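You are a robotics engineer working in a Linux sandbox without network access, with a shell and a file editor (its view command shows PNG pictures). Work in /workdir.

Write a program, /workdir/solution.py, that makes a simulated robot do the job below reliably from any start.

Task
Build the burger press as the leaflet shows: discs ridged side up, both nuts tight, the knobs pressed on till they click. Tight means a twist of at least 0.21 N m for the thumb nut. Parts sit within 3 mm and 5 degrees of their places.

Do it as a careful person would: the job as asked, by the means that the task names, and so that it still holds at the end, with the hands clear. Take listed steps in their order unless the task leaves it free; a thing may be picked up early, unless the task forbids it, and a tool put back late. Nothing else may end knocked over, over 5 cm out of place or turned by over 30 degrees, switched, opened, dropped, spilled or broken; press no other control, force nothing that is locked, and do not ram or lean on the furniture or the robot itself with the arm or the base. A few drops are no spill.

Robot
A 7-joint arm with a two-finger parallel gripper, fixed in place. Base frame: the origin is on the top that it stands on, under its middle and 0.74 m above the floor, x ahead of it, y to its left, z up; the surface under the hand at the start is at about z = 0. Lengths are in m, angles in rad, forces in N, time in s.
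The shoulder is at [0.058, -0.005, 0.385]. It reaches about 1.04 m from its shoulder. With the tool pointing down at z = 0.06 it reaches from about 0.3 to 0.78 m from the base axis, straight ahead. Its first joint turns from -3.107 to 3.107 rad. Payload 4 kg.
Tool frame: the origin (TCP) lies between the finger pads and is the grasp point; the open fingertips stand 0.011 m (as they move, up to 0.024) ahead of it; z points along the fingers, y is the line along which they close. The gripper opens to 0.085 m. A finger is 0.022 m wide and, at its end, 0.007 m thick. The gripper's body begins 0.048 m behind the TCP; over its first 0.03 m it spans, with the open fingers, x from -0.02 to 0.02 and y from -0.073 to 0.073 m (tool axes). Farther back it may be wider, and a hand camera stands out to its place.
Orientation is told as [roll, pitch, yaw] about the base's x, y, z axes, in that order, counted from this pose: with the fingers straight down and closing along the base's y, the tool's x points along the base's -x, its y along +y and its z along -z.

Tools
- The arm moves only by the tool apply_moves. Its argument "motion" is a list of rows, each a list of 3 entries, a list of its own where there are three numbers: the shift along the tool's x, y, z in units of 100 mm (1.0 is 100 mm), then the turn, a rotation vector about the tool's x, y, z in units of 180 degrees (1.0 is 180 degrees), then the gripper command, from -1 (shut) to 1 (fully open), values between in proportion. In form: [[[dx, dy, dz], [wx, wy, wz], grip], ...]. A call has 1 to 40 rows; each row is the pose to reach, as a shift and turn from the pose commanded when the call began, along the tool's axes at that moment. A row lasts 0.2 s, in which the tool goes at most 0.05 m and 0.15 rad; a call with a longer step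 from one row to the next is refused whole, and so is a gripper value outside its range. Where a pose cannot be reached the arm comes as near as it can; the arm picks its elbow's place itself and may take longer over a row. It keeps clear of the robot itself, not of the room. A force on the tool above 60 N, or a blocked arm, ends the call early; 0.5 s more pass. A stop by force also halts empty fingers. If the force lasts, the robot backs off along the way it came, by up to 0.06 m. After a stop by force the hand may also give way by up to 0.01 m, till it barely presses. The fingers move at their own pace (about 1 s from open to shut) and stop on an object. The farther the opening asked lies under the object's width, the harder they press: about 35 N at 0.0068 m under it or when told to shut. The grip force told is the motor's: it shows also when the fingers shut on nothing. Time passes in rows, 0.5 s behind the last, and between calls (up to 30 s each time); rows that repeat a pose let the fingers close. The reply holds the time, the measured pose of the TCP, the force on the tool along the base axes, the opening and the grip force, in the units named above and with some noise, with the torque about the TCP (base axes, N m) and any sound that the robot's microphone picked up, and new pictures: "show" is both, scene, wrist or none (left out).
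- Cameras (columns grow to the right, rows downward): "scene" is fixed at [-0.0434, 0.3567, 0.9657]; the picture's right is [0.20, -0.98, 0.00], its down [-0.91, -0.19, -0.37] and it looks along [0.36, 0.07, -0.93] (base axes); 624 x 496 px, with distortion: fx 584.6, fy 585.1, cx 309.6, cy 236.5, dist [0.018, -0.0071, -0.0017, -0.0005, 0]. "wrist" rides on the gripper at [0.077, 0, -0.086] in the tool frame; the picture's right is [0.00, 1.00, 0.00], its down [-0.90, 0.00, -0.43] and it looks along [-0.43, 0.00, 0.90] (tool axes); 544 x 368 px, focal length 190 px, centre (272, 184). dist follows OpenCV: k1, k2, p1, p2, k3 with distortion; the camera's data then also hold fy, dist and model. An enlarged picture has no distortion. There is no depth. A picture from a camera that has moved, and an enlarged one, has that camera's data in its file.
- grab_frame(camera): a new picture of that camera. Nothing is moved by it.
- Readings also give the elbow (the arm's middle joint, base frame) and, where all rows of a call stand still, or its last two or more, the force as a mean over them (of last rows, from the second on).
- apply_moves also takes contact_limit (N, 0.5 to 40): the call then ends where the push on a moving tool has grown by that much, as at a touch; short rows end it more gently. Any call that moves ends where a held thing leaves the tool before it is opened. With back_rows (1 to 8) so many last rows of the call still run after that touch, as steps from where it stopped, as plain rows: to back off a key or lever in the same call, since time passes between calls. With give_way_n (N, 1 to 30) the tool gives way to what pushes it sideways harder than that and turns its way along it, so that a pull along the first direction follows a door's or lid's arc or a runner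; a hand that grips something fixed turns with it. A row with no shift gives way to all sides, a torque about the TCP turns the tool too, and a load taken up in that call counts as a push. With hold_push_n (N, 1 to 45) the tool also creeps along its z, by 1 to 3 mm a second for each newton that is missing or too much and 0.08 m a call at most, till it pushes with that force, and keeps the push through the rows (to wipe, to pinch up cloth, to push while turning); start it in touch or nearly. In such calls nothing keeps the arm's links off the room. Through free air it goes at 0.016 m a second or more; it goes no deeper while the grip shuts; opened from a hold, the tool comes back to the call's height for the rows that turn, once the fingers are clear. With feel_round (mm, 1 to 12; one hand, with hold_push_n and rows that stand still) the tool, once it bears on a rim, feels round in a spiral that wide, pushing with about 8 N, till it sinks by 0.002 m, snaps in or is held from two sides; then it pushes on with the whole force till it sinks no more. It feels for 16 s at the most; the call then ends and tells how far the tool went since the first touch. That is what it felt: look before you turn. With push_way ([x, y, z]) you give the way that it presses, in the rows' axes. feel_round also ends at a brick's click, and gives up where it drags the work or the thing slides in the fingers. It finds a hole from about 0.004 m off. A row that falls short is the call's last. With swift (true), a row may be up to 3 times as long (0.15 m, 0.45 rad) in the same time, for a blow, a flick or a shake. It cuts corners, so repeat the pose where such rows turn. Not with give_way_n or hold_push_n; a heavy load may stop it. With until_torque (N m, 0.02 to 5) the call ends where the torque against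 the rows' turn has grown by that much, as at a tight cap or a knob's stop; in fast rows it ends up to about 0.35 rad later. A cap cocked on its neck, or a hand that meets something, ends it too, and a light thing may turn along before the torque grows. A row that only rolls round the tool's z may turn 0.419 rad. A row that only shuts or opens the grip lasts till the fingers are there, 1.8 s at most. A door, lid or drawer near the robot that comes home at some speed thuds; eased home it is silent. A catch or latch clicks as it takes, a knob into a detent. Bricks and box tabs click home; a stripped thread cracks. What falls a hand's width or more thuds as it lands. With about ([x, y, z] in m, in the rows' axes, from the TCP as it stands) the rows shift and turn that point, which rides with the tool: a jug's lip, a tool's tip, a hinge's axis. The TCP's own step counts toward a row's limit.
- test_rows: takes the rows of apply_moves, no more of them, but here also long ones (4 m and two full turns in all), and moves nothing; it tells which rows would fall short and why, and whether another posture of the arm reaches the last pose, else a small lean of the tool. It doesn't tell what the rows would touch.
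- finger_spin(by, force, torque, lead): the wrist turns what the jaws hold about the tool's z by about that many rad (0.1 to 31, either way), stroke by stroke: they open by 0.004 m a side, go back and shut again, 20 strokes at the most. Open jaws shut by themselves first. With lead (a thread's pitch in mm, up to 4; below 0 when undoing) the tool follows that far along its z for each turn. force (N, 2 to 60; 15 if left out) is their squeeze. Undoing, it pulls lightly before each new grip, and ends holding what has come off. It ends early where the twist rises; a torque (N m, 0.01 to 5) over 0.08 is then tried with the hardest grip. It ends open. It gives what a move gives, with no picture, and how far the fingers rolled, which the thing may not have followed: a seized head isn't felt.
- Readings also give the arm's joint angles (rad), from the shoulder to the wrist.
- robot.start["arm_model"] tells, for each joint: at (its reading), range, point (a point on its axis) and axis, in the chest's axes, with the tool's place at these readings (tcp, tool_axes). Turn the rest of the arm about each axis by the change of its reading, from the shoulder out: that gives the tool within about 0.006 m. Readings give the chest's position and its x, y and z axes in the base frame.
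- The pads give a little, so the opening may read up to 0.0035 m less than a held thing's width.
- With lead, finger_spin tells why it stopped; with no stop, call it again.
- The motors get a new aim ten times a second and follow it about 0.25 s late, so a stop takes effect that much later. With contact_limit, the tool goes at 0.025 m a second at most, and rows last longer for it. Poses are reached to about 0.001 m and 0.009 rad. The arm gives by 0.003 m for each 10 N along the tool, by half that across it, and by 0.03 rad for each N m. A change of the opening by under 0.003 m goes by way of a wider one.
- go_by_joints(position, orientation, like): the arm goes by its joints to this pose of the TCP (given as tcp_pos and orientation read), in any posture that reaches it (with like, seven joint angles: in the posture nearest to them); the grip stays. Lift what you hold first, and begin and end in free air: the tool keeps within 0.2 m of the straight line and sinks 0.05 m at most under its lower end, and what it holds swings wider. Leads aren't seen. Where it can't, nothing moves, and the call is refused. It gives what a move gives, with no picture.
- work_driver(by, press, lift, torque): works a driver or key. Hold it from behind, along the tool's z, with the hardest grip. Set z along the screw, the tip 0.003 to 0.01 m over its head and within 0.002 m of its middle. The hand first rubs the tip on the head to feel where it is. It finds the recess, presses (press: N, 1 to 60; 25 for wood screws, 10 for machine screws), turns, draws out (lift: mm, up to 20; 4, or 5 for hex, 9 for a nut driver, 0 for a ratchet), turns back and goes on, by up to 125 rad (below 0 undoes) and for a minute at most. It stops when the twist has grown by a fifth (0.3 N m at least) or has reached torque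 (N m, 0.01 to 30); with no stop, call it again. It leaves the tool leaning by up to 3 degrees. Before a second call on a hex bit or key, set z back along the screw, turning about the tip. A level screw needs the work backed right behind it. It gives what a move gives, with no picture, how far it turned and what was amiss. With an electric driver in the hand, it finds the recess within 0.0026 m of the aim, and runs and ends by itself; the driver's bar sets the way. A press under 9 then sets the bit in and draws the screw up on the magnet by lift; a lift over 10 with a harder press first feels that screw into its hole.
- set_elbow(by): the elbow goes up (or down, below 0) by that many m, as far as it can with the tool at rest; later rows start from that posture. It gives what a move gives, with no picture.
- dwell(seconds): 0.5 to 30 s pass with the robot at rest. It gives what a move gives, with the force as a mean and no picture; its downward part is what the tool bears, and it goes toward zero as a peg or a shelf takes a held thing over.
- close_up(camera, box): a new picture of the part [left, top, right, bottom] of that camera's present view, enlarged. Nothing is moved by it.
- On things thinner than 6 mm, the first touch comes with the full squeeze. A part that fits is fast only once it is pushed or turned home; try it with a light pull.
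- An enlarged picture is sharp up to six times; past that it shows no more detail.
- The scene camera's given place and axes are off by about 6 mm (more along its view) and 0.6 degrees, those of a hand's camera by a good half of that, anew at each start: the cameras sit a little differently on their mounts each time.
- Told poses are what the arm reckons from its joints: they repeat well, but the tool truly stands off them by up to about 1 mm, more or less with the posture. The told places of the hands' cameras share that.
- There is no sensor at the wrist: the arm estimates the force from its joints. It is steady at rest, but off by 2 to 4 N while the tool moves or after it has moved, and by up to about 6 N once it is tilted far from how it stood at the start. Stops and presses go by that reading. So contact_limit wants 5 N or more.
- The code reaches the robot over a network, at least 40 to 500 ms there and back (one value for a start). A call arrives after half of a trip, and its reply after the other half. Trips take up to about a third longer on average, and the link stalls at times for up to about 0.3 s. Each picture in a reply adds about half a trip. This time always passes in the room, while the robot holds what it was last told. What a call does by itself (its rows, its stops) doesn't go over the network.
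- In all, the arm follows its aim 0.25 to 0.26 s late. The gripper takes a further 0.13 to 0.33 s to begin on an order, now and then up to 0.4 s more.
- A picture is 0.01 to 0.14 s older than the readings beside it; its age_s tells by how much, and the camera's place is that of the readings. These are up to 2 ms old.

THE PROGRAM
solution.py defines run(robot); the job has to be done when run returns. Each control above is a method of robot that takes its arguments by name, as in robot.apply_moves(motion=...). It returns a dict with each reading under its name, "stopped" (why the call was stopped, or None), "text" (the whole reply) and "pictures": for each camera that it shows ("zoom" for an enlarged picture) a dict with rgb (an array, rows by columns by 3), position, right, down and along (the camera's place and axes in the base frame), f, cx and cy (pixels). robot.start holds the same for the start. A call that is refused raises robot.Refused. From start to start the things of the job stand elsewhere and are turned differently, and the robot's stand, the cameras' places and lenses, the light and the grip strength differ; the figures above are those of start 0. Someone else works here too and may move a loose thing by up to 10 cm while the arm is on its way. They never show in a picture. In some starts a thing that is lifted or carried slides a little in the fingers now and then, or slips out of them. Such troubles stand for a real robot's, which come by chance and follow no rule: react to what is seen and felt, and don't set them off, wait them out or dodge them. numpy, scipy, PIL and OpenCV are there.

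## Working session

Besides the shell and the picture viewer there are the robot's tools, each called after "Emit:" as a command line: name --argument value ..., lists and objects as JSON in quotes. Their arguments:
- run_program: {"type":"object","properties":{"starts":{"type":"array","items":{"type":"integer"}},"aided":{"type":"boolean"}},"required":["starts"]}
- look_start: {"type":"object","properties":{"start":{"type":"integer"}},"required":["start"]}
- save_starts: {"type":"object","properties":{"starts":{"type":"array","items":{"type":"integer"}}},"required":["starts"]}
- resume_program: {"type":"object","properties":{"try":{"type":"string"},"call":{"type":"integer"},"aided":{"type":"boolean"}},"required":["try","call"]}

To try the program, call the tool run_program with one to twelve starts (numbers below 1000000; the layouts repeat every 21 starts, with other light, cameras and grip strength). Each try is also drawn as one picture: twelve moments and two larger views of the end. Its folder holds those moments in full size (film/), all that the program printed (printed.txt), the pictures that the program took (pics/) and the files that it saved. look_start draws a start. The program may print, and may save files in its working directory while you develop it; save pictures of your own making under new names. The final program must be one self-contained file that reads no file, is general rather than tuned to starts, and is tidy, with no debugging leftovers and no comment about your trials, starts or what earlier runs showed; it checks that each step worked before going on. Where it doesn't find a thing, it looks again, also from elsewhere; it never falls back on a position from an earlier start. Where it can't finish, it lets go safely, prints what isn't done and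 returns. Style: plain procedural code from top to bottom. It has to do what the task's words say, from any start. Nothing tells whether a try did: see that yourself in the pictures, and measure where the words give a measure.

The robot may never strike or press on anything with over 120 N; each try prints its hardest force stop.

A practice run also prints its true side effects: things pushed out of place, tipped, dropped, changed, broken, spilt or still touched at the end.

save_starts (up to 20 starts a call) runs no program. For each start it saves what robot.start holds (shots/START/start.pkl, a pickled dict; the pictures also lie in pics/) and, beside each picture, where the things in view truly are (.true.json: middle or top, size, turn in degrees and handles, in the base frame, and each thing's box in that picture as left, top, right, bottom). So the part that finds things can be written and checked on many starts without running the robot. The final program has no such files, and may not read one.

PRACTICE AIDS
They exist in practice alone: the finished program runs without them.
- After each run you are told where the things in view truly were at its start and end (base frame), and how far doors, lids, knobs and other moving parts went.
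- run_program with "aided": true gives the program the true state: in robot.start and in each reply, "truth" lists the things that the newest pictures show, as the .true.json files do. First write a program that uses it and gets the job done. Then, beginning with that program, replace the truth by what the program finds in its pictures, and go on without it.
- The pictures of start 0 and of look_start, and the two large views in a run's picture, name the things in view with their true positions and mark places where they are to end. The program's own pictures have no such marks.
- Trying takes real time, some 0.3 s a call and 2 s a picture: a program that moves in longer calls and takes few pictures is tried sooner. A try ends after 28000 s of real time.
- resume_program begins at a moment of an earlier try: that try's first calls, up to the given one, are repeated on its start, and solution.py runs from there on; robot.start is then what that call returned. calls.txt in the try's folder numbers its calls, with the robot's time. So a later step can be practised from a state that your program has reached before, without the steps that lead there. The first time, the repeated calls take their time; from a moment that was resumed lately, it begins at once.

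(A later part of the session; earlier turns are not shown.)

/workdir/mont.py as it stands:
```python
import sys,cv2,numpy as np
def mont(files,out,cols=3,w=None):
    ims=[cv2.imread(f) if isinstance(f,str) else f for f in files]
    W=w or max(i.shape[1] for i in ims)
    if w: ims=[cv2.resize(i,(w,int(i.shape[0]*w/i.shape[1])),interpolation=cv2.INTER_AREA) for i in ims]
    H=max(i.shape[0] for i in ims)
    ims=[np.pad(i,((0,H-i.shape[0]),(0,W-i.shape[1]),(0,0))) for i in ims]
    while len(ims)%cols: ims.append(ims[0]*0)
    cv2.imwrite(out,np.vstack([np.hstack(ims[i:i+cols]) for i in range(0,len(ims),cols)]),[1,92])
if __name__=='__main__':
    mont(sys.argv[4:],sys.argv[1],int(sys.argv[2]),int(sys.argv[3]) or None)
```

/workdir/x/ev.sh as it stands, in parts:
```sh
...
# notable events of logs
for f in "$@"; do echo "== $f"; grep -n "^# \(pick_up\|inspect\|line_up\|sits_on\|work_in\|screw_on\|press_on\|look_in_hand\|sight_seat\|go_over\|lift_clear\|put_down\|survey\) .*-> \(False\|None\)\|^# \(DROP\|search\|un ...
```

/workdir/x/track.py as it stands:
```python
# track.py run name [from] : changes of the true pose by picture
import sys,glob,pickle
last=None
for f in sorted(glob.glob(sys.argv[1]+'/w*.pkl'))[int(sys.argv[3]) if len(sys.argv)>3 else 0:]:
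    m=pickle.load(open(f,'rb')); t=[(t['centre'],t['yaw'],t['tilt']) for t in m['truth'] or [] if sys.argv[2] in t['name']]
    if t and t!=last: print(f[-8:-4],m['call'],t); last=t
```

Emit:
run_program --starts '[83,84,85,86,87,88,89,90,91,92]' --aided true

```text
start 83: the program ran to its end; ended at 1533 s after 985 calls; force stops 0; side effects: none; picture: runs/030_start83/film.png
truly, at the start (base frame, m): press base middle [0.378, -0.031, 0.051], turned -45.0 degrees; ridged disc middle [0.412, 0.094, 0.006], turned 110.0 degrees; mould ring middle [0.19, 0.228, 0.026], turned -57.0 degrees; press punch middle [0.25, 0.341, 0.058], turned -154.0 degrees; spacer sleeve middle [0.446, -0.357, 0.024], turned -167.0 degrees; ridged disc middle [0.245, 0.077, 0.014], turned -34.0 degrees; mould ring middle [0.335, 0.202, 0.026], turned 161.0 degrees; press punch middle [0.218, -0.031, 0.05], turned -128.0 degrees; spacer sleeve middle [0.504, -0.001, 0.024], turned -168.0 degrees; press bridge middle [0.772, -0.256, 0.017], turned -32.0 degrees; thumb nut middle [0.682, -0.362, 0.009], turned 39.0 degrees; punch knob middle [0.561, -0.234, 0.023], turned -26.0 degrees; thumb nut middle [0.609, -0.144, 0.017], turned 100.0 degrees; punch knob middle [0.715, -0.319, 0.015], turned -148.0 degrees; pump stand middle [0.387, 0.422, 0.05], turned -45.0 degrees; press leaflet middle [0.636, 0.148, 0.133], turned -44.0 degrees
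truly, at the end (base frame, m): 
A ring slipped out of the fingers.
A punch slipped out of the fingers.
A sleeve slipped out of the fingers.
A bridge slipped out of the fingers.
A nut is tight at 0.48 N m.
A nut is tight at 0.36 N m.
A knob slipped out of the fingers.
The burger press is built.

start 84: the program ran to its end; ended at 789 s after 604 calls; force stops 0; side effects: none; picture: runs/030_start84/film.png
truly, at the start (base frame, m): press base middle [0.252, 0.51, 0.051], turned -90.0 degrees; ridged disc middle [0.129, 0.633, 0.006], turned -141.0 degrees; mould ring middle [0.373, 0.524, 0.018], turned -68.0 degrees; press punch middle [0.381, 0.71, 0.058], turned 179.0 degrees; spacer sleeve middle [0.302, 0.093, 0.032], turned 139.0 degrees; ridged disc middle [0.138, 0.538, 0.006], turned -7.0 degrees; mould ring middle [0.397, 0.636, 0.018], turned -10.0 degrees; press punch middle [0.317, 0.818, 0.058], turned 97.0 degrees; spacer sleeve middle [0.366, 0.448, 0.024], turned 72.0 degrees; press bridge middle [0.387, 0.22, 0.024], turned -90.0 degrees; thumb nut middle [0.239, 0.343, 0.017], turned 70.0 degrees; punch knob middle [0.54, 0.252, 0.015], turned -142.0 degrees; thumb nut middle [0.342, 0.225, 0.017], turned -179.0 degrees; punch knob middle [0.25, 0.107, 0.023], turned -134.0 degrees; press parts board middle [0.297, 0.22, 0.009], turned -90.0 degrees
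truly, at the end (base frame, m): press base middle [0.252, 0.51, 0.051], turned -90.0 degrees; ridged disc middle [0.252, 0.47, 0.026], turned -138.0 degrees; mould ring middle [0.252, 0.47, 0.038], turned -44.0 degrees; press punch middle [0.067, 0.471, 0.05], turned 136.0 degrees; spacer sleeve middle [0.302, 0.093, 0.032], turned 139.0 degrees; ridged disc middle [0.253, 0.551, 0.026], turned 8.0 degrees; mould ring middle [0.253, 0.552, 0.038], turned -174.0 degrees; press punch middle [0.257, 0.498, 0.085], turned 118.0 degrees; spacer sleeve middle [0.366, 0.448, 0.024], turned 72.0 degrees; press bridge middle [0.387, 0.22, 0.024], turned -90.0 degrees; thumb nut middle [0.239, 0.343, 0.017], turned 70.0 degrees; punch knob middle [0.54, 0.252, 0.015], turned -142.0 degrees; thumb nut middle [0.342, 0.225, 0.017], turned -179.0 degrees; punch knob middle [0.25, 0.107, 0.023], turned -134.0 degrees; press parts board middle [0.297, 0.22, 0.009], turned -90.0 degrees
A disc slipped out of the fingers.
A disc slipped out of the fingers.
A ring slipped out of the fingers.
A punch slipped out of the fingers.
A punch slipped out of the fingers.
A punch slipped out of the fingers.
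Not done: punch, punch, sleeve, sleeve, bridge, nut, nut, knob, knob

start 85: the program ran to its end; ended at 1791 s after 1104 calls; force stops 0; side effects: press punch was dropped, not set down; press nut was dropped, not set down; press punch was dropped, not set down; press bridge was dropped, not set down; picture: runs/030_start85/film.png
truly, at the start (base frame, m): press base middle [0.449, -0.036, 0.051], turned -124.0 degrees; ridged disc middle [0.441, 0.136, 0.006], turned 15.0 degrees; mould ring middle [0.286, 0.015, 0.023], turned 175.0 degrees; press punch middle [0.24, 0.302, 0.054], turned 43.0 degrees; spacer sleeve middle [0.496, -0.347, 0.024], turned -99.0 degrees; ridged disc middle [0.222, -0.068, 0.006], turned 3.0 degrees; mould ring middle [0.303, 0.124, 0.026], turned -45.0 degrees; press punch middle [0.301, 0.244, 0.058], turned -163.0 degrees; spacer sleeve middle [0.337, -0.151, 0.024], turned -176.0 degrees; press bridge middle [0.701, -0.132, 0.021], turned -131.0 degrees; thumb nut middle [0.701, -0.313, 0.017], turned 38.0 degrees; punch knob middle [0.646, -0.385, 0.023], turned 92.0 degrees; thumb nut middle [0.748, -0.335, 0.017], turned -163.0 degrees; punch knob middle [0.419, -0.248, 0.015], turned 24.0 degrees; press leaflet middle [0.634, 0.167, 0.133], turned -45.0 degrees; pump stand middle [0.422, 0.387, 0.05], turned -45.0 degrees
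truly, at the end (base frame, m): press base middle [0.448, -0.036, 0.051], turned -124.0 degrees; mould ring middle [0.471, -0.001, 0.038], turned -79.0 degrees; press punch middle [0.471, -0.001, 0.082], turned 156.0 degrees; mould ring middle [0.426, -0.07, 0.038], turned -24.0 degrees; press punch middle [0.427, -0.071, 0.082], turned -99.0 degrees; press bridge middle [0.448, -0.036, 0.074], turned -124.0 degrees; thumb nut middle [0.393, -0.119, 0.089], turned 148.0 degrees; punch knob middle [0.471, -0.001, 0.135], turned -172.0 degrees; thumb nut middle [0.504, 0.047, 0.089], turned -87.0 degrees; punch knob middle [0.427, -0.071, 0.135], turned 149.0 degrees; press leaflet middle [0.634, 0.167, 0.133], turned -45.0 degrees; mould board middle [0.269, 0.158, 0.004], turned -45.0 degrees; press parts board middle [0.672, -0.25, 0.009], turned -42.0 degrees
A punch slipped out of the fingers.
A punch slipped out of the fingers.
A sleeve slipped out of the fingers.
A sleeve slipped out of the fingers.
A bridge slipped out of the fingers.
A nut slipped out of the fingers.
A nut slipped out of the fingers.
A nut slipped out of the fingers.
A nut is tight at 0.38 N m.
A nut is tight at 0.39 N m.
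A knob slipped out of the fingers.
The burger press is built.

start 86: the program ran to its end; ended at 1402 s after 799 calls; force stops 0; side effects: none; picture: runs/030_start86/film.png
truly, at the start (base frame, m): press base middle [0.39, -0.033, 0.051], turned -50.0 degrees; ridged disc middle [0.468, 0.084, 0.006], turned 126.0 degrees; mould ring middle [0.272, 0.15, 0.026], turned 156.0 degrees; press punch middle [0.238, 0.302, 0.058], turned -65.0 degrees; spacer sleeve middle [0.723, -0.012, 0.024], turned 102.0 degrees; ridged disc middle [0.241, -0.051, 0.006], turned -40.0 degrees; mould ring middle [0.326, -0.163, 0.018], turned 133.0 degrees; press punch middle [0.331, 0.223, 0.058], turned -45.0 degrees; spacer sleeve middle [0.585, -0.138, 0.032], turned -144.0 degrees; press bridge middle [0.724, -0.119, 0.014], turned -130.0 degrees; thumb nut middle [0.566, -0.015, 0.009], turned -148.0 degrees; punch knob middle [0.735, -0.047, 0.015], turned 43.0 degrees; thumb nut middle [0.753, -0.281, 0.014], turned -134.0 degrees; punch knob middle [0.505, -0.421, 0.015], turned -94.0 degrees; press leaflet middle [0.585, 0.203, 0.133], turned -45.0 degrees; pump stand middle [0.387, 0.422, 0.05], turned -45.0 degrees
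truly, at the end (base frame, m): press base middle [0.39, -0.033, 0.051], turned -50.0 degrees; mould ring middle [0.416, -0.066, 0.038], turned 82.0 degrees; press punch middle [0.364, -0.003, 0.082], turned -179.0 degrees; spacer sleeve middle [0.326, 0.043, 0.044], turned 90.0 degrees; mould ring middle [0.364, -0.002, 0.038], turned 121.0 degrees; press punch middle [0.417, -0.065, 0.082], turned -133.0 degrees; spacer sleeve middle [0.454, -0.11, 0.044], turned 175.0 degrees; press bridge middle [0.39, -0.033, 0.074], turned 130.0 degrees; thumb nut middle [0.454, -0.11, 0.089], turned 146.0 degrees; punch knob middle [0.417, -0.065, 0.135], turned 160.0 degrees; thumb nut middle [0.326, 0.043, 0.089], turned -165.0 degrees; punch knob middle [0.364, -0.003, 0.135], turned -151.0 degrees; press leaflet middle [0.585, 0.203, 0.133], turned -45.0 degrees; mould board middle [0.235, 0.192, 0.004], turned -45.0 degrees; press parts board middle [0.62, -0.2, 0.009], turned -45.0 degrees
A sleeve slipped out of the fingers.
A sleeve slipped out of the fingers.
A bridge slipped out of the fingers.
A nut is tight at 0.27 N m.
A nut is tight at 0.34 N m.
A knob slipped out of the fingers.
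The burger press is built.

start 87: the program ran to its end; ended at 1090 s after 762 calls; force stops 0; side effects: none; picture: runs/030_start87/film.png
truly, at the start (base frame, m): press base middle [0.284, 0.22, 0.051], turned -94.0 degrees; ridged disc middle [0.215, 0.538, 0.014], turned -98.0 degrees; mould ring middle [0.305, 0.526, 0.026], turned -98.0 degrees; press punch middle [0.423, 0.501, 0.058], turned 112.0 degrees; spacer sleeve middle [0.402, 0.272, 0.024], turned -107.0 degrees; ridged disc middle [0.135, 0.269, 0.006], turned 94.0 degrees; mould ring middle [0.177, 0.345, 0.018], turned -175.0 degrees; press punch middle [0.387, 0.34, 0.053], turned -90.0 degrees; spacer sleeve middle [0.164, 0.117, 0.024], turned -71.0 degrees; press bridge middle [0.389, -0.182, 0.021], turned -102.0 degrees; thumb nut middle [0.205, -0.268, 0.009], turned 53.0 degrees; thumb nut middle [0.179, -0.232, 0.014], turned -167.0 degrees; punch knob middle [0.405, 0.193, 0.015], turned -85.0 degrees; press leaflet middle [0.557, 0.23, 0.133], turned -90.0 degrees; pump stand middle [0.572, 0.525, 0.05], turned -90.0 degrees; press parts board middle [0.297, -0.08, 0.009], turned -90.0 degrees
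truly, at the end (base frame, m): press base middle [0.284, 0.22, 0.051], turned -94.0 degrees; mould ring middle [0.282, 0.179, 0.038], turned -81.0 degrees; press punch middle [0.287, 0.261, 0.082], turned 65.0 degrees; spacer sleeve middle [0.278, 0.121, 0.044], turned -132.0 degrees; mould ring middle [0.286, 0.26, 0.038], turned -164.0 degrees; press punch middle [0.282, 0.179, 0.082], turned -86.0 degrees; spacer sleeve middle [0.291, 0.319, 0.044], turned -92.0 degrees; press bridge middle [0.285, 0.22, 0.074], turned 86.0 degrees; thumb nut middle [0.267, -0.586, 0.013], turned -90.0 degrees; thumb nut middle [0.277, 0.12, 0.089], turned -142.0 degrees; punch knob middle [0.1, 0.317, 0.015], turned -102.0 degrees
A disc slipped out of the fingers.
A punch slipped out of the fingers.
A bridge slipped out of the fingers.
A nut slipped out of the fingers.
A nut is tight at 0.35 N m.
Not done: nut, knob, knob

start 88: the program ran to its end; ended at 1590 s after 1036 calls; force stops 0; side effects: press bridge was dropped, not set down; press punch was dropped, not set down; press punch was dropped, not set down; picture: runs/030_start88/film.png
truly, at the start (base frame, m): press base middle [0.34, 0.252, 0.051], turned 0.0 degrees; ridged disc middle [0.257, 0.143, 0.006], turned -125.0 degrees; mould ring middle [0.232, 0.366, 0.018], turned 7.0 degrees; press punch middle [0.316, 0.38, 0.05], turned -1.0 degrees; spacer sleeve middle [0.495, 0.324, 0.032], turned -38.0 degrees; ridged disc middle [0.125, 0.287, 0.014], turned -25.0 degrees; mould ring middle [0.137, 0.405, 0.026], turned 128.0 degrees; press punch middle [0.045, 0.321, 0.058], turned -95.0 degrees; spacer sleeve middle [0.452, 0.138, 0.024], turned -91.0 degrees; press bridge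 middle [0.673, 0.345, 0.02], turned 173.0 degrees; thumb nut middle [0.79, 0.14, 0.009], turned 3.0 degrees; punch knob middle [0.651, 0.172, 0.023], turned 81.0 degrees; thumb nut middle [0.589, 0.518, 0.009], turned 130.0 degrees; punch knob middle [0.39, 0.415, 0.015], turned -1.0 degrees; press leaflet middle [0.32, 0.557, 0.133], turned 0.0 degrees; press parts board middle [0.611, 0.299, 0.009], turned -1.0 degrees
truly, at the end (base frame, m): press base middle [0.34, 0.252, 0.051], turned 0.0 degrees; mould ring middle [0.382, 0.252, 0.038], turned 174.0 degrees; press punch middle [0.3, 0.252, 0.082], turned 169.0 degrees; spacer sleeve middle [0.44, 0.252, 0.044], turned -68.0 degrees; mould ring middle [0.3, 0.252, 0.038], turned 125.0 degrees; press punch middle [0.382, 0.252, 0.082], turned 144.0 degrees; spacer sleeve middle [0.24, 0.252, 0.044], turned 51.0 degrees; press bridge middle [0.34, 0.252, 0.074], turned 180.0 degrees; thumb nut middle [0.24, 0.252, 0.089], turned -38.0 degrees; punch knob middle [0.382, 0.252, 0.135], turned 67.0 degrees; thumb nut middle [0.44, 0.252, 0.089], turned -165.0 degrees; punch knob middle [0.3, 0.252, 0.135], turned -110.0 degrees; press leaflet middle [0.321, 0.56, 0.133], turned -1.0 degrees; press parts board middle [0.611, 0.3, 0.009], turned -1.0 degrees; mould board middle [0.08, 0.302, 0.004], turned 0.0 degrees
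A ring slipped out of the fingers.
A ring slipped out of the fingers.
A punch slipped out of the fingers.
A punch slipped out of the fingers.
A sleeve slipped out of the fingers.
A bridge slipped out of the fingers.
A nut is tight at 0.43 N m.
A nut slipped out of the fingers.
A nut slipped out of the fingers.
A nut is tight at 0.32 N m.
A knob slipped out of the fingers.
The burger press is built.

start 89: the program ran to its end; ended at 1499 s after 918 calls; force stops 0; side effects: press punch was dropped, not set down; press ring was dropped, not set down; press bridge was dropped, not set down; picture: runs/030_start89/film.png
truly, at the start (base frame, m): press base middle [0.386, 0.274, 0.051], turned 88.0 degrees; ridged disc middle [0.284, 0.384, 0.006], turned -90.0 degrees; mould ring middle [0.163, 0.406, 0.026], turned -109.0 degrees; press punch middle [0.045, 0.414, 0.058], turned 178.0 degrees; spacer sleeve middle [0.56, 0.278, 0.032], turned 13.0 degrees; ridged disc middle [0.041, 0.292, 0.014], turned 111.0 degrees; mould ring middle [0.243, 0.198, 0.018], turned 102.0 degrees; press punch middle [0.241, 0.294, 0.05], turned 82.0 degrees; spacer sleeve middle [0.369, 0.43, 0.024], turned 17.0 degrees; press bridge middle [0.613, 0.263, 0.014], turned 86.0 degrees; thumb nut middle [0.77, 0.149, 0.014], turned 31.0 degrees; punch knob middle [0.477, 0.286, 0.015], turned -34.0 degrees; thumb nut middle [0.399, 0.079, 0.009], turned 27.0 degrees; punch knob middle [0.478, 0.399, 0.015], turned 151.0 degrees
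truly, at the end (base frame, m): press base middle [0.386, 0.274, 0.051], turned 88.0 degrees; mould ring middle [0.386, 0.232, 0.038], turned -101.0 degrees; press punch middle [0.386, 0.233, 0.082], turned -180.0 degrees; mould ring middle [0.388, 0.316, 0.038], turned -147.0 degrees; press punch middle [0.388, 0.316, 0.082], turned 7.0 degrees; spacer sleeve middle [0.383, 0.174, 0.044], turned 41.0 degrees; press bridge middle [0.386, 0.274, 0.074], turned 88.0 degrees; thumb nut middle [0.389, 0.374, 0.089], turned 79.0 degrees; punch knob middle [0.386, 0.233, 0.135], turned 35.0 degrees; thumb nut middle [0.383, 0.174, 0.089], turned 112.0 degrees; punch knob middle [0.388, 0.316, 0.135], turned -13.0 degrees; press leaflet middle [0.327, 0.561, 0.133], turned 0.0 degrees; press parts board middle [0.63, 0.297, 0.009], turned 0.0 degrees; mould board middle [0.091, 0.298, 0.004], turned 0.0 degrees
A disc slipped out of the fingers.
A ring slipped out of the fingers.
A ring slipped out of the fingers.
A punch slipped out of the fingers.
A bridge slipped out of the fingers.
A nut slipped out of the fingers.
A nut is tight at 0.27 N m.
A nut is tight at 0.29 N m.
A knob slipped out of the fingers.
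The burger press is built.

start 90: the program ran to its end; ended at 726 s after 595 calls; force stops 0; side effects: press ring was dropped, not set down; press ring was dropped, not set down; press punch was dropped, not set down; picture: runs/030_start90/film.png
truly, at the start (base frame, m): press base middle [0.326, 0.129, 0.051], turned 90.0 degrees; ridged disc middle [0.212, 0.142, 0.006], turned -68.0 degrees; mould ring middle [-0.014, 0.295, 0.026], turned 141.0 degrees; press punch middle [0.005, 0.404, 0.058], turned -167.0 degrees; spacer sleeve middle [0.543, 0.255, 0.032], turned -177.0 degrees; ridged disc middle [0.438, 0.064, 0.006], turned 178.0 degrees; mould ring middle [0.096, 0.295, 0.026], turned 145.0 degrees; press punch middle [0.22, 0.377, 0.05], turned 139.0 degrees; spacer sleeve middle [0.494, 0.048, 0.024], turned 176.0 degrees; press bridge middle [0.543, 0.401, 0.022], turned -178.0 degrees; thumb nut middle [0.715, 0.039, 0.009], turned 98.0 degrees; punch knob middle [0.626, 0.302, 0.023], turned 39.0 degrees; thumb nut middle [0.731, 0.404, 0.017], turned 139.0 degrees; punch knob middle [0.82, 0.238, 0.015], turned -116.0 degrees; press leaflet middle [0.35, 0.554, 0.133], turned 2.0 degrees; pump stand middle [0.025, 0.572, 0.05], turned 0.0 degrees
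truly, at the end (base frame, m): 
A disc slipped out of the fingers.
A ring slipped out of the fingers.
A ring slipped out of the fingers.
A punch slipped out of the fingers.
A punch slipped out of the fingers.
Not done: punch, sleeve, sleeve, bridge, nut, nut, knob, knob

start 91: the program ran to its end; ended at 1802 s after 1027 calls; force stops 0; side effects: press knob on the floor; press nut was dropped, not set down; press bridge was dropped, not set down; press punch was dropped, not set down; picture: runs/030_start91/film.png
truly, at the start (base frame, m): press base middle [0.4, -0.039, 0.051], turned -48.0 degrees; ridged disc middle [0.401, 0.153, 0.006], turned 135.0 degrees; mould ring middle [0.193, -0.007, 0.018], turned 27.0 degrees; press punch middle [0.221, 0.285, 0.058], turned 149.0 degrees; spacer sleeve middle [0.699, -0.221, 0.032], turned 174.0 degrees; ridged disc middle [0.284, -0.111, 0.006], turned -120.0 degrees; mould ring middle [0.452, 0.064, 0.018], turned 54.0 degrees; press punch middle [0.331, 0.223, 0.058], turned -45.0 degrees; spacer sleeve middle [0.505, -0.011, 0.024], turned -102.0 degrees; press bridge middle [0.765, -0.183, 0.022], turned 133.0 degrees; thumb nut middle [0.509, -0.156, 0.017], turned -171.0 degrees; punch knob middle [0.635, -0.201, 0.023], turned 30.0 degrees; thumb nut middle [0.767, -0.349, 0.009], turned -163.0 degrees; punch knob middle [0.496, -0.43, 0.015], turned 154.0 degrees; press parts board middle [0.62, -0.2, 0.009], turned -45.0 degrees; press leaflet middle [0.593, 0.194, 0.133], turned -46.0 degrees
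truly, at the end (base frame, m): press base middle [0.4, -0.039, 0.051], turned -48.0 degrees; mould ring middle [0.373, -0.009, 0.038], turned 20.0 degrees; press punch middle [0.428, -0.069, 0.082], turned 51.0 degrees; spacer sleeve middle [0.333, 0.035, 0.044], turned 145.0 degrees; mould ring middle [0.427, -0.069, 0.038], turned -11.0 degrees; press punch middle [0.373, -0.008, 0.082], turned -143.0 degrees; spacer sleeve middle [0.466, -0.114, 0.044], turned -152.0 degrees; press bridge middle [0.4, -0.039, 0.074], turned 132.0 degrees; thumb nut middle [0.466, -0.113, 0.089], turned 139.0 degrees; punch knob middle [0.428, -0.069, 0.135], turned -11.0 degrees; thumb nut middle [0.333, 0.036, 0.089], turned 124.0 degrees
A disc slipped out of the fingers.
A disc slipped out of the fingers.
A ring slipped out of the fingers.
A punch slipped out of the fingers.
A bridge slipped out of the fingers.
A bridge slipped out of the fingers.
A nut is tight at 0.35 N m.
A nut slipped out of the fingers.
A nut slipped out of the fingers.
A nut is tight at 0.26 N m.
A knob slipped out of the fingers.
A knob slipped out of the fingers.
Not done: knob

start 92: the program ran to its end; ended at 1344 s after 755 calls; force stops 0; side effects: none; picture: runs/030_start92/film.png
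truly, at the start (base frame, m): press base middle [0.539, 0.182, 0.051], turned -135.0 degrees; ridged disc middle [0.727, 0.427, 0.014], turned -135.0 degrees; mould ring middle [0.908, 0.334, 0.024], turned 37.0 degrees; press punch middle [0.648, 0.324, 0.058], turned -22.0 degrees; spacer sleeve middle [0.395, -0.103, 0.032], turned 66.0 degrees; ridged disc middle [0.507, 0.299, 0.006], turned 159.0 degrees; mould ring middle [0.403, 0.242, 0.018], turned 124.0 degrees; press punch middle [0.742, 0.218, 0.058], turned 51.0 degrees; spacer sleeve middle [0.351, 0.061, 0.032], turned 162.0 degrees; press bridge middle [0.268, -0.171, 0.011], turned -47.0 degrees; thumb nut middle [0.464, 0.025, 0.017], turned -50.0 degrees; punch knob middle [0.272, 0.029, 0.023], turned 158.0 degrees; thumb nut middle [0.444, -0.16, 0.017], turned 29.0 degrees; punch knob middle [0.323, -0.024, 0.023], turned 121.0 degrees
truly, at the end (base frame, m): press base middle [0.539, 0.182, 0.051], turned -135.0 degrees; mould ring middle [0.569, 0.212, 0.038], turned 44.0 degrees; press punch middle [0.51, 0.154, 0.082], turned 27.0 degrees; spacer sleeve middle [0.468, 0.112, 0.044], turned 122.0 degrees; mould ring middle [0.511, 0.153, 0.038], turned 130.0 degrees; press punch middle [0.569, 0.212, 0.082], turned -16.0 degrees; spacer sleeve middle [0.61, 0.254, 0.044], turned -113.0 degrees; press bridge middle [0.539, 0.183, 0.074], turned 45.0 degrees; thumb nut middle [0.468, 0.112, 0.089], turned -49.0 degrees; punch knob middle [0.51, 0.154, 0.135], turned 157.0 degrees; thumb nut middle [0.609, 0.253, 0.089], turned 113.0 degrees; punch knob middle [0.569, 0.212, 0.135], turned -177.0 degrees; press leaflet middle [0.768, -0.019, 0.133], turned -135.0 degrees; mould board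 middle [0.758, 0.331, 0.004], turned -135.0 degrees; press parts board middle [0.367, -0.057, 0.009], turned -128.0 degrees
A ring slipped out of the fingers.
A ring slipped out of the fingers.
A punch slipped out of the fingers.
A punch slipped out of the fingers.
A sleeve slipped out of the fingers.
A bridge slipped out of the fingers.
A nut is tight at 0.37 N m.
A nut slipped out of the fingers.
A nut is tight at 0.51 N m.
The burger press is built.
```

```bash
cd /workdir; f(){ grep -n "^# " $1/log.txt | grep -v "put_down\|plan_grasps\|lift_clear -> True\|add_things" | sed -E 's/ cpu [0-9.]*//' | tail -$2 | cut -c1-150; }; f runs/030_start84 42; echo; f runs/030_start87 14; echo; f runs/030_start90 16; python3 x/track.py runs/030_start90 punch | tail -4;  python3 x/track.py runs/030_start84 punch | tail -6
```

```text
641:# look_in_hand -> True ('punch<[67.4,0.4,16.1] z[-1.0,-0.003,-0.006]>', [0.71, 0.71, 0.29, 0.71, 0.19, 0.14]) v141
646:# let_go 0.006 -> punch<[60.1,358.8,8.1] z[-0.3,-0.174,0.938]>  v141
652:# spot_again punch<[60.1,358.8,8.1] z[-0.3,-0.174,0.938]> v143 -> <[63.0,359.7,1.2] z[-0.001,-0.002,1.0]>  v143
658:# inspect punch<[63.1,359.6,0.8] z[-0.001,0.001,1.0]> -> True  v145
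667:# pick_up punch<[63.1,359.6,0.8] z[-0.001,0.001,1.0]> -> True  v146
668:# look_in_hand -> True ('punch<[-0.2,0.3,74.4] z[-0.001,-0.002,-1.0]>', [0.73, 0.73, 0.73, 0.4, 0.19, 0.2]) v147
669:# fetch punch -> True  v147
671:# go_over punch <[252.7,468.8,32.0] z[0.0,0.0,1.0]> -> 0  v147
672:# look_in_hand -> True ('punch<[-0.2,0.3,74.7] z[-0.004,-0.002,-1.0]>', [0.76, 0.76, 0.76, 0.76, 0.14, 0.23]) v148
674:# sight_seat punch -0.041 -> <[253.4,468.4,32.0] z[0.0,0.0,1.0]>  v149
676:# line_up punch -0.041 -> None  v149
677:# fit_part punch -0.041 -> None  v149
681:# look_in_hand -> True ('punch<[-8.3,0.1,70.4] z[0.23,-0.004,-0.973]>', [0.32, 0.42, 0.42, 0.15, 0.16, 0.16]) v150
683:# look_in_hand -> True ('punch<[-5.9,0.0,70.3] z[0.087,0.003,-0.996]>', [0.41, 0.49, 0.49, 0.7, 0.19, 0.29]) v151
685:# look_in_hand -> True ('punch<[-5.9,0.1,70.3] z[0.088,0.003,-0.996]>', [0.66, 0.66, 0.67, 0.33, 0.17, 0.15]) v152
690:# let_go 0.006 -> punch<[91.2,408.7,0.6] z[0.001,0.001,1.0]>  v152
700:# inspect punch<[91.7,408.7,0.3] z[0.0,0.001,1.0]> -> True  v154
709:# pick_up punch<[91.7,408.7,0.3] z[0.0,0.001,1.0]> -> True  v155
710:# look_in_hand -> True ('punch<[-0.7,0.1,74.1] z[0.003,0.002,-1.0]>', [0.69, 0.38, 0.69, 0.32, 0.2, 0.21]) v156
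711:# fetch punch -> True  v156
713:# go_over punch <[252.7,468.8,32.0] z[0.0,0.0,1.0]> -> 0  v156
714:# look_in_hand -> True ('punch<[-0.6,0.1,74.0] z[0.003,0.002,-1.0]>', [0.77, 0.77, 0.77, 0.77, 0.17, 0.24]) v157
716:# sight_seat punch -0.041 -> <[253.4,469.4,32.0] z[0.0,0.0,1.0]>  v158
718:# line_up punch -0.041 -> None  v158
719:# fit_part punch -0.041 -> None  v158
723:# look_in_hand -> True ('punch<[-5.4,-0.1,70.5] z[0.097,0.005,-0.995]>', [0.28, 0.54, 0.42, 0.24, 0.18, 0.17]) v159
725:# look_in_hand -> True ('punch<[-4.8,-0.1,69.9] z[0.062,0.005,-0.998]>', [0.53, 0.71, 0.53, 0.52, 0.21, 0.14]) v160
727:# look_in_hand -> True ('punch<[-4.7,-0.0,69.8] z[0.062,0.004,-0.998]>', [0.7, 0.51, 0.36, 0.46, 0.16, 0.17]) v161
732:# let_go 0.006 -> punch<[68.4,470.3,0.3] z[-0.001,0.001,1.0]>  v161
742:# inspect punch<[68.5,471.0,0.1] z[-0.001,0.0,1.0]> -> True  v163
751:# pick_up punch<[68.5,471.0,0.1] z[-0.001,0.0,1.0]> -> True  v164
752:# look_in_hand -> True ('punch<[0.1,-0.1,74.0] z[-0.002,0.004,-1.0]>', [0.71, 0.72, 0.41, 0.72, 0.17, 0.16]) v165
753:# fetch punch -> True  v165
755:# go_over punch <[252.7,468.8,32.0] z[0.0,0.0,1.0]> -> 0  v165
756:# look_in_hand -> True ('punch<[0.2,0.0,74.0] z[-0.002,0.003,-1.0]>', [0.77, 0.77, 0.77, 0.77, 0.19, 0.21]) v166
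758:# sight_seat punch -0.041 -> <[253.4,469.1,32.0] z[0.0,0.0,1.0]>  v167
760:# line_up punch -0.041 -> None  v167
761:# fit_part punch -0.041 -> None  v167
764:# look_in_hand -> True ('punch<[-5.5,-0.1,71.2] z[0.123,0.006,-0.992]>', [0.37, 0.5, 0.42, 0.29, 0.14, 0.16]) v168
766:# look_in_hand -> True ('punch<[-4.4,-0.0,70.2] z[0.071,0.004,-0.997]>', [0.53, 0.72, 0.44, 0.72, 0.2, 0.29]) v169
768:# look_in_hand -> True ('punch<[-4.4,-0.0,70.2] z[0.071,0.003,-0.997]>', [0.71, 0.71, 0.37, 0.48, 0.19, 0.18]) v170
773:# let_go 0.006 -> punch<[67.9,470.1,0.7] z[0.003,-0.0,1.0]>  v170

881:# sight_seat nut -0.1 -> <[277.9,121.4,80.0] z[0.0,0.0,1.0]>  v201
883:# look_in_hand -> True ('nut<[3.1,-0.4,27.0] z[-0.187,0.006,-0.982]>', [0.84, 0.84, 0.84, 0.84, 0.36, 0.84]) v202
885:# look_in_hand -> True ('nut<[3.1,-0.4,27.0] z[-0.187,0.006,-0.982]>', [0.83, 0.83, 0.83, 0.83, 0.35, 0.83]) v203
887:# look_in_hand -> True ('nut<[3.1,-0.4,27.0] z[-0.187,0.006,-0.982]>', [0.84, 0.84, 0.84, 0.84, 0.34, 0.84]) v204
888:# line_up nut -0.1 -> (<[277.9,121.4,80.0] z[0.0,0.0,1.0]> 0)  v204
890:# work_in <[277.9,121.4,80.0] z[0.0,0.0,1.0]> 0 -> True  v204
902:# spin_down <[277.9,121.4,80.0] z[0.0,0.0,1.0]> -> True  v207
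909:# draw_up <[277.9,121.4,80.0] z[0.0,0.0,1.0]> -> 0.3533  v207
910:# screw_on <[277.9,121.4,80.0] z[0.0,0.0,1.0]> -> True  v207
912:# let_go -> nut<[279.8,121.0,80.3] z[-0.005,0.003,1.0]>  v207
914:# sits_on nut<[279.8,121.0,80.3] z[-0.005,0.003,1.0]> <[277.9,121.4,80.0] z[0.0,0.0,1.0]> -> True  v208
915:# fit_part nut -0.1 -> None  v208
1057:# search nut -> False  v217
1058:# fetch nut -> False  v217

793:# make_room punch<[428.1,59.0,28.2] z[-0.581,-0.775,-0.249]> -> None  v165
802:# inspect punch<[428.1,59.1,28.6] z[-0.58,-0.775,-0.251]> -> True  v167
804:# pick_up punch<[428.1,59.1,28.6] z[-0.58,-0.775,-0.251]> -> False  v167
806:# make_room punch<[428.1,59.1,28.6] z[-0.58,-0.775,-0.251]> -> None  v167
815:# inspect punch<[428.1,58.9,27.8] z[-0.58,-0.775,-0.25]> -> True  v169
817:# pick_up punch<[428.1,58.9,27.8] z[-0.58,-0.775,-0.25]> -> False  v169
819:# make_room punch<[428.1,58.9,27.8] z[-0.58,-0.775,-0.25]> -> None  v169
828:# inspect punch<[428.1,59.2,28.2] z[-0.581,-0.775,-0.249]> -> True  v171
830:# pick_up punch<[428.1,59.2,28.2] z[-0.581,-0.775,-0.249]> -> False  v171
832:# make_room punch<[428.1,59.2,28.2] z[-0.581,-0.775,-0.249]> -> None  v171
841:# inspect punch<[428.0,59.1,28.2] z[-0.58,-0.776,-0.25]> -> True  v173
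843:# pick_up punch<[428.0,59.1,28.2] z[-0.58,-0.776,-0.25]> -> False  v173
845:# make_room punch<[428.0,59.1,28.2] z[-0.58,-0.776,-0.25]> -> None  v173
854:# inspect punch<[428.3,59.0,28.3] z[-0.58,-0.775,-0.251]> -> True  v175
856:# pick_up punch<[428.3,59.0,28.3] z[-0.58,-0.775,-0.251]> -> False  v175
857:# fetch punch -> False  v175
w128 442 [([0.326, 0.089, 0.082], -175.0, 0), ([0.616, 0.071, 0.093], 110.0, 20), ([0.626, 0.302, 0.023], 39.0, 0), ([0.82, 0.238, 0.015], -116.0, 180)]
w129 450 [([0.326, 0.089, 0.082], -175.0, 0), ([0.607, 0.052, 0.05], 108.0, 0), ([0.626, 0.302, 0.023], 39.0, 0), ([0.82, 0.238, 0.015], -116.0, 180)]
w134 464 [([0.326, 0.089, 0.082], -175.0, 0), ([0.608, 0.052, 0.093], 108.0, 0), ([0.626, 0.302, 0.023], 39.0, 0), ([0.82, 0.238, 0.015], -116.0, 180)]
w135 473 [([0.326, 0.089, 0.082], -175.0, 0), ([0.399, 0.02, 0.016], 113.0, 104), ([0.626, 0.302, 0.023], 39.0, 0), ([0.82, 0.238, 0.015], -116.0, 180)]
w162 571 [([0.067, 0.471, 0.05], 139.0, 0), ([0.257, 0.498, 0.085], 119.0, 45), ([0.54, 0.252, 0.015], -142.0, 0), ([0.25, 0.107, 0.023], -134.0, 0)]
w165 582 [([0.068, 0.472, 0.094], 139.0, 0), ([0.257, 0.498, 0.085], 119.0, 45), ([0.54, 0.252, 0.015], -142.0, 0), ([0.25, 0.107, 0.023], -134.0, 0)]
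w166 585 [([0.252, 0.43, 0.164], 136.0, 0), ([0.257, 0.498, 0.085], 119.0, 45), ([0.54, 0.252, 0.015], -142.0, 0), ([0.25, 0.107, 0.023], -134.0, 0)]
w168 592 [([0.067, 0.469, 0.093], 136.0, 4), ([0.257, 0.498, 0.085], 118.0, 44), ([0.54, 0.252, 0.015], -142.0, 0), ([0.25, 0.107, 0.023], -134.0, 0)]
w169 595 [([0.068, 0.469, 0.091], 136.0, 3), ([0.257, 0.498, 0.085], 118.0, 44), ([0.54, 0.252, 0.015], -142.0, 0), ([0.25, 0.107, 0.023], -134.0, 0)]
w170 598 [([0.067, 0.47, 0.089], 136.0, 0), ([0.257, 0.498, 0.085], 118.0, 44), ([0.54, 0.252, 0.015], -142.0, 0), ([0.25, 0.107, 0.023], -134.0, 0)]
```

```bash
cd /workdir && grep -n "^# " runs/030_start84/log.txt | grep -v "put_down\|lift_clear -> True\|add_things\|look_in_hand\|fetch\|fit_part\|go_over" | sed -E 's/ cpu [0-9.]*//' | awk '/DROP punch/{p=1} p' | head -40 | cut -c1-150; cat x/t_plan.py; ls runs/030_start90/state_* | tail -3; python3 mont.py v/m.jpg 3 420 runs/030_start84/w167.png runs/030_start90/w17[45].png runs/030_start87/w21[0-2].png
```

```text
410:# DROP punch [0.253  0.4309 0.1874]
413:# line_up punch -0.041 -> None  v86
420:# spot_again punch<[253.6,429.7,0.0] z[0.0,0.0,1.0]> v88 -> None  v88
423:# spot_again punch<[253.6,429.7,0.0] z[0.0,0.0,1.0]> v90 -> None  v90
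426:# spot_again punch<[253.6,429.7,0.0] z[0.0,0.0,1.0]> v92 -> None  v92
429:# spot_again punch<[253.6,429.7,0.0] z[0.0,0.0,1.0]> v94 -> None  v94
432:# spot_again punch<[253.6,429.7,0.0] z[0.0,0.0,1.0]> v96 -> None  v96
435:# spot_again punch<[253.6,429.7,0.0] z[0.0,0.0,1.0]> v98 -> None  v98
436:# inspect punch<[253.6,429.7,0.0] z[0.0,0.0,1.0]> -> False  v98
446:# inspect punch<[381.7,709.2,8.6] z[0.0,0.002,1.0]> s0.73 -> True  v100
447:# plan_grasps punch<[381.7,709.2,8.6] z[0.0,0.002,1.0]> s0.73 -> ((<[381.0,707.5,82.2] z[0.114,0.32,-0.94]> 0.026) (<[380.6,707.7,82.2] z[0.193,0.
456:# pick_up punch<[381.7,709.2,8.6] z[0.0,0.002,1.0]> s0.73 -> True  v101
466:# spot_again punch<[70.8,651.2,0.0] z[0.0,0.0,1.0]> v104 -> <[58.6,640.4,1.5] z[-0.002,0.002,1.0]>  v104
472:# inspect punch<[59.3,640.0,-0.3] z[-0.001,0.001,1.0]> -> True  v106
473:# plan_grasps punch<[59.3,640.0,-0.3] z[-0.001,0.001,1.0]> -> ((<[59.2,640.1,73.7] z[0.001,-0.001,-1.0]> 0.026) (<[59.2,640.1,73.7] z[0.001,-0.001
482:# pick_up punch<[59.3,640.0,-0.3] z[-0.001,0.001,1.0]> -> True  v107
489:# sight_seat punch -0.041 -> <[251.9,469.2,32.0] z[0.0,0.0,1.0]>  v110
491:# line_up punch -0.041 -> None  v110
503:# let_go 0.006 -> punch<[68.2,469.9,0.6] z[0.001,0.002,1.0]>  v112
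513:# inspect punch<[67.5,470.9,2.0] z[0.0,0.002,1.0]> -> True  v114
514:# plan_grasps punch<[67.5,470.9,2.0] z[0.0,0.002,1.0]> -> ((<[67.5,471.1,76.0] z[-0.0,-0.002,-1.0]> 0.026) (<[67.5,471.1,76.0] z[-0.0,-0.002,-1.0]
522:# pick_up punch<[67.5,470.9,2.0] z[0.0,0.002,1.0]> -> True  v115
529:# sight_seat punch -0.041 -> <[252.7,469.4,32.0] z[0.0,0.0,1.0]>  v118
531:# line_up punch -0.041 -> None  v118
543:# let_go 0.006 -> punch<[67.6,470.0,0.4] z[0.006,0.006,1.0]>  v120
553:# inspect punch<[67.9,471.0,0.9] z[-0.001,0.001,1.0]> -> True  v122
554:# plan_grasps punch<[67.9,471.0,0.9] z[-0.001,0.001,1.0]> -> ((<[67.8,471.1,74.9] z[0.001,-0.001,-1.0]> 0.026) (<[67.8,471.1,74.9] z[0.001,-0.001,
562:# pick_up punch<[67.9,471.0,0.9] z[-0.001,0.001,1.0]> -> True  v123
569:# sight_seat punch -0.041 -> <[253.0,468.1,32.0] z[0.0,0.0,1.0]>  v126
571:# line_up punch -0.041 -> None  v126
583:# let_go 0.006 -> punch<[68.4,470.2,0.5] z[0.002,0.001,1.0]>  v128
593:# inspect punch<[68.6,470.9,1.0] z[-0.001,0.0,1.0]> -> True  v130
594:# plan_grasps punch<[68.6,470.9,1.0] z[-0.001,0.0,1.0]> -> ((<[68.5,471.0,75.0] z[0.001,-0.0,-1.0]> 0.026) (<[68.5,471.0,75.0] z[0.001,-0.0,-1.0]>
602:# pick_up punch<[68.6,470.9,1.0] z[-0.001,0.0,1.0]> -> True  v131
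609:# sight_seat punch -0.041 -> <[252.8,469.3,32.0] z[0.0,0.0,1.0]>  v134
611:# line_up punch -0.041 -> None  v134
622:# spot_again punch<[96.7,492.7,0.0] z[0.0,0.0,1.0]> v136 -> <[80.6,442.5,28.5] z[-0.249,-0.936,-0.249]>  v136
628:# inspect punch<[80.9,443.4,29.4] z[-0.252,-0.934,-0.251]> -> True  v138
629:# plan_grasps punch<[80.9,443.4,29.4] z[-0.252,-0.934,-0.251]> -> ((<[62.7,375.9,27.8] z[0.066,0.243,-0.968]> 0.026) (<[63.4,378.6,28.2] z[0.021,0
638:# pick_up punch<[80.9,443.4,29.4] z[-0.252,-0.934,-0.251]> -> True  v139
exec(open('x/off.py').read())
def show(d,st,kind,mid,axis,xdir=None):
    state.update(pickle.load(open(f'runs/025_start{d}/state_{st}.pkl','rb')))
    th=loose([kind])[0]; z=unit(np.array(axis,float))
    R=swing(EZ,z) if xdir is None else np.column_stack([xdir(z),np.cross(z,xdir(z)),z])
    th['pose']=pose_of(mid,R)@pose_of(-EZ*part_height(kind)/2); t=time.process_time(); P=plan_grasps(th)
    print(d,kind,len(P),f'{time.process_time()-t:.1f}s')
    for g,o in P[:3]:
        h=np.linalg.inv(g)@th['pose']; print('   ',g[:3,3],g[:3,2],o,'held',h[:3,3],h[:3,2])
    if P:
        g,o=P[0]; h=np.linalg.inv(g)@th['pose']; forget(th); state.update(tool=g,held=dict(kind=kind,pose=h),opening=o-.01)
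        ok=[t for t in (0,.1,.2,.35,.9,1.57) if can_rest(kind,h,t)]; print('   rest',ok,len(free_spots(kind,h,ok[0])))
show(26,424,'bridge',[.432,.2395,.026],EZ,lambda z:state['base']['pose'][:3,0])
show(28,469,'bridge',[.325,-.084,.017],[.762,.646,0],lambda z:np.cross(EZ,z))
show(30,391,'sleeve',[.322,-.066,.011],[-.66,.74,0])
for a in (0,.8,1.57,2.4): show(33,189,'ring',[.116,-.083,.0295],heading(a))
show(37,524,'punch',[.398,.041,.063],[.78,.612,.132])
show(22,707,'punch',[.311,-.0105,.0175],[-.94,.19,-.25])
show(22,707,'punch',[.45,-.2,.05],EZ)
runs/030_start90/state_375.pkl
runs/030_start90/state_470.pkl
runs/030_start90/state_74.pkl
```

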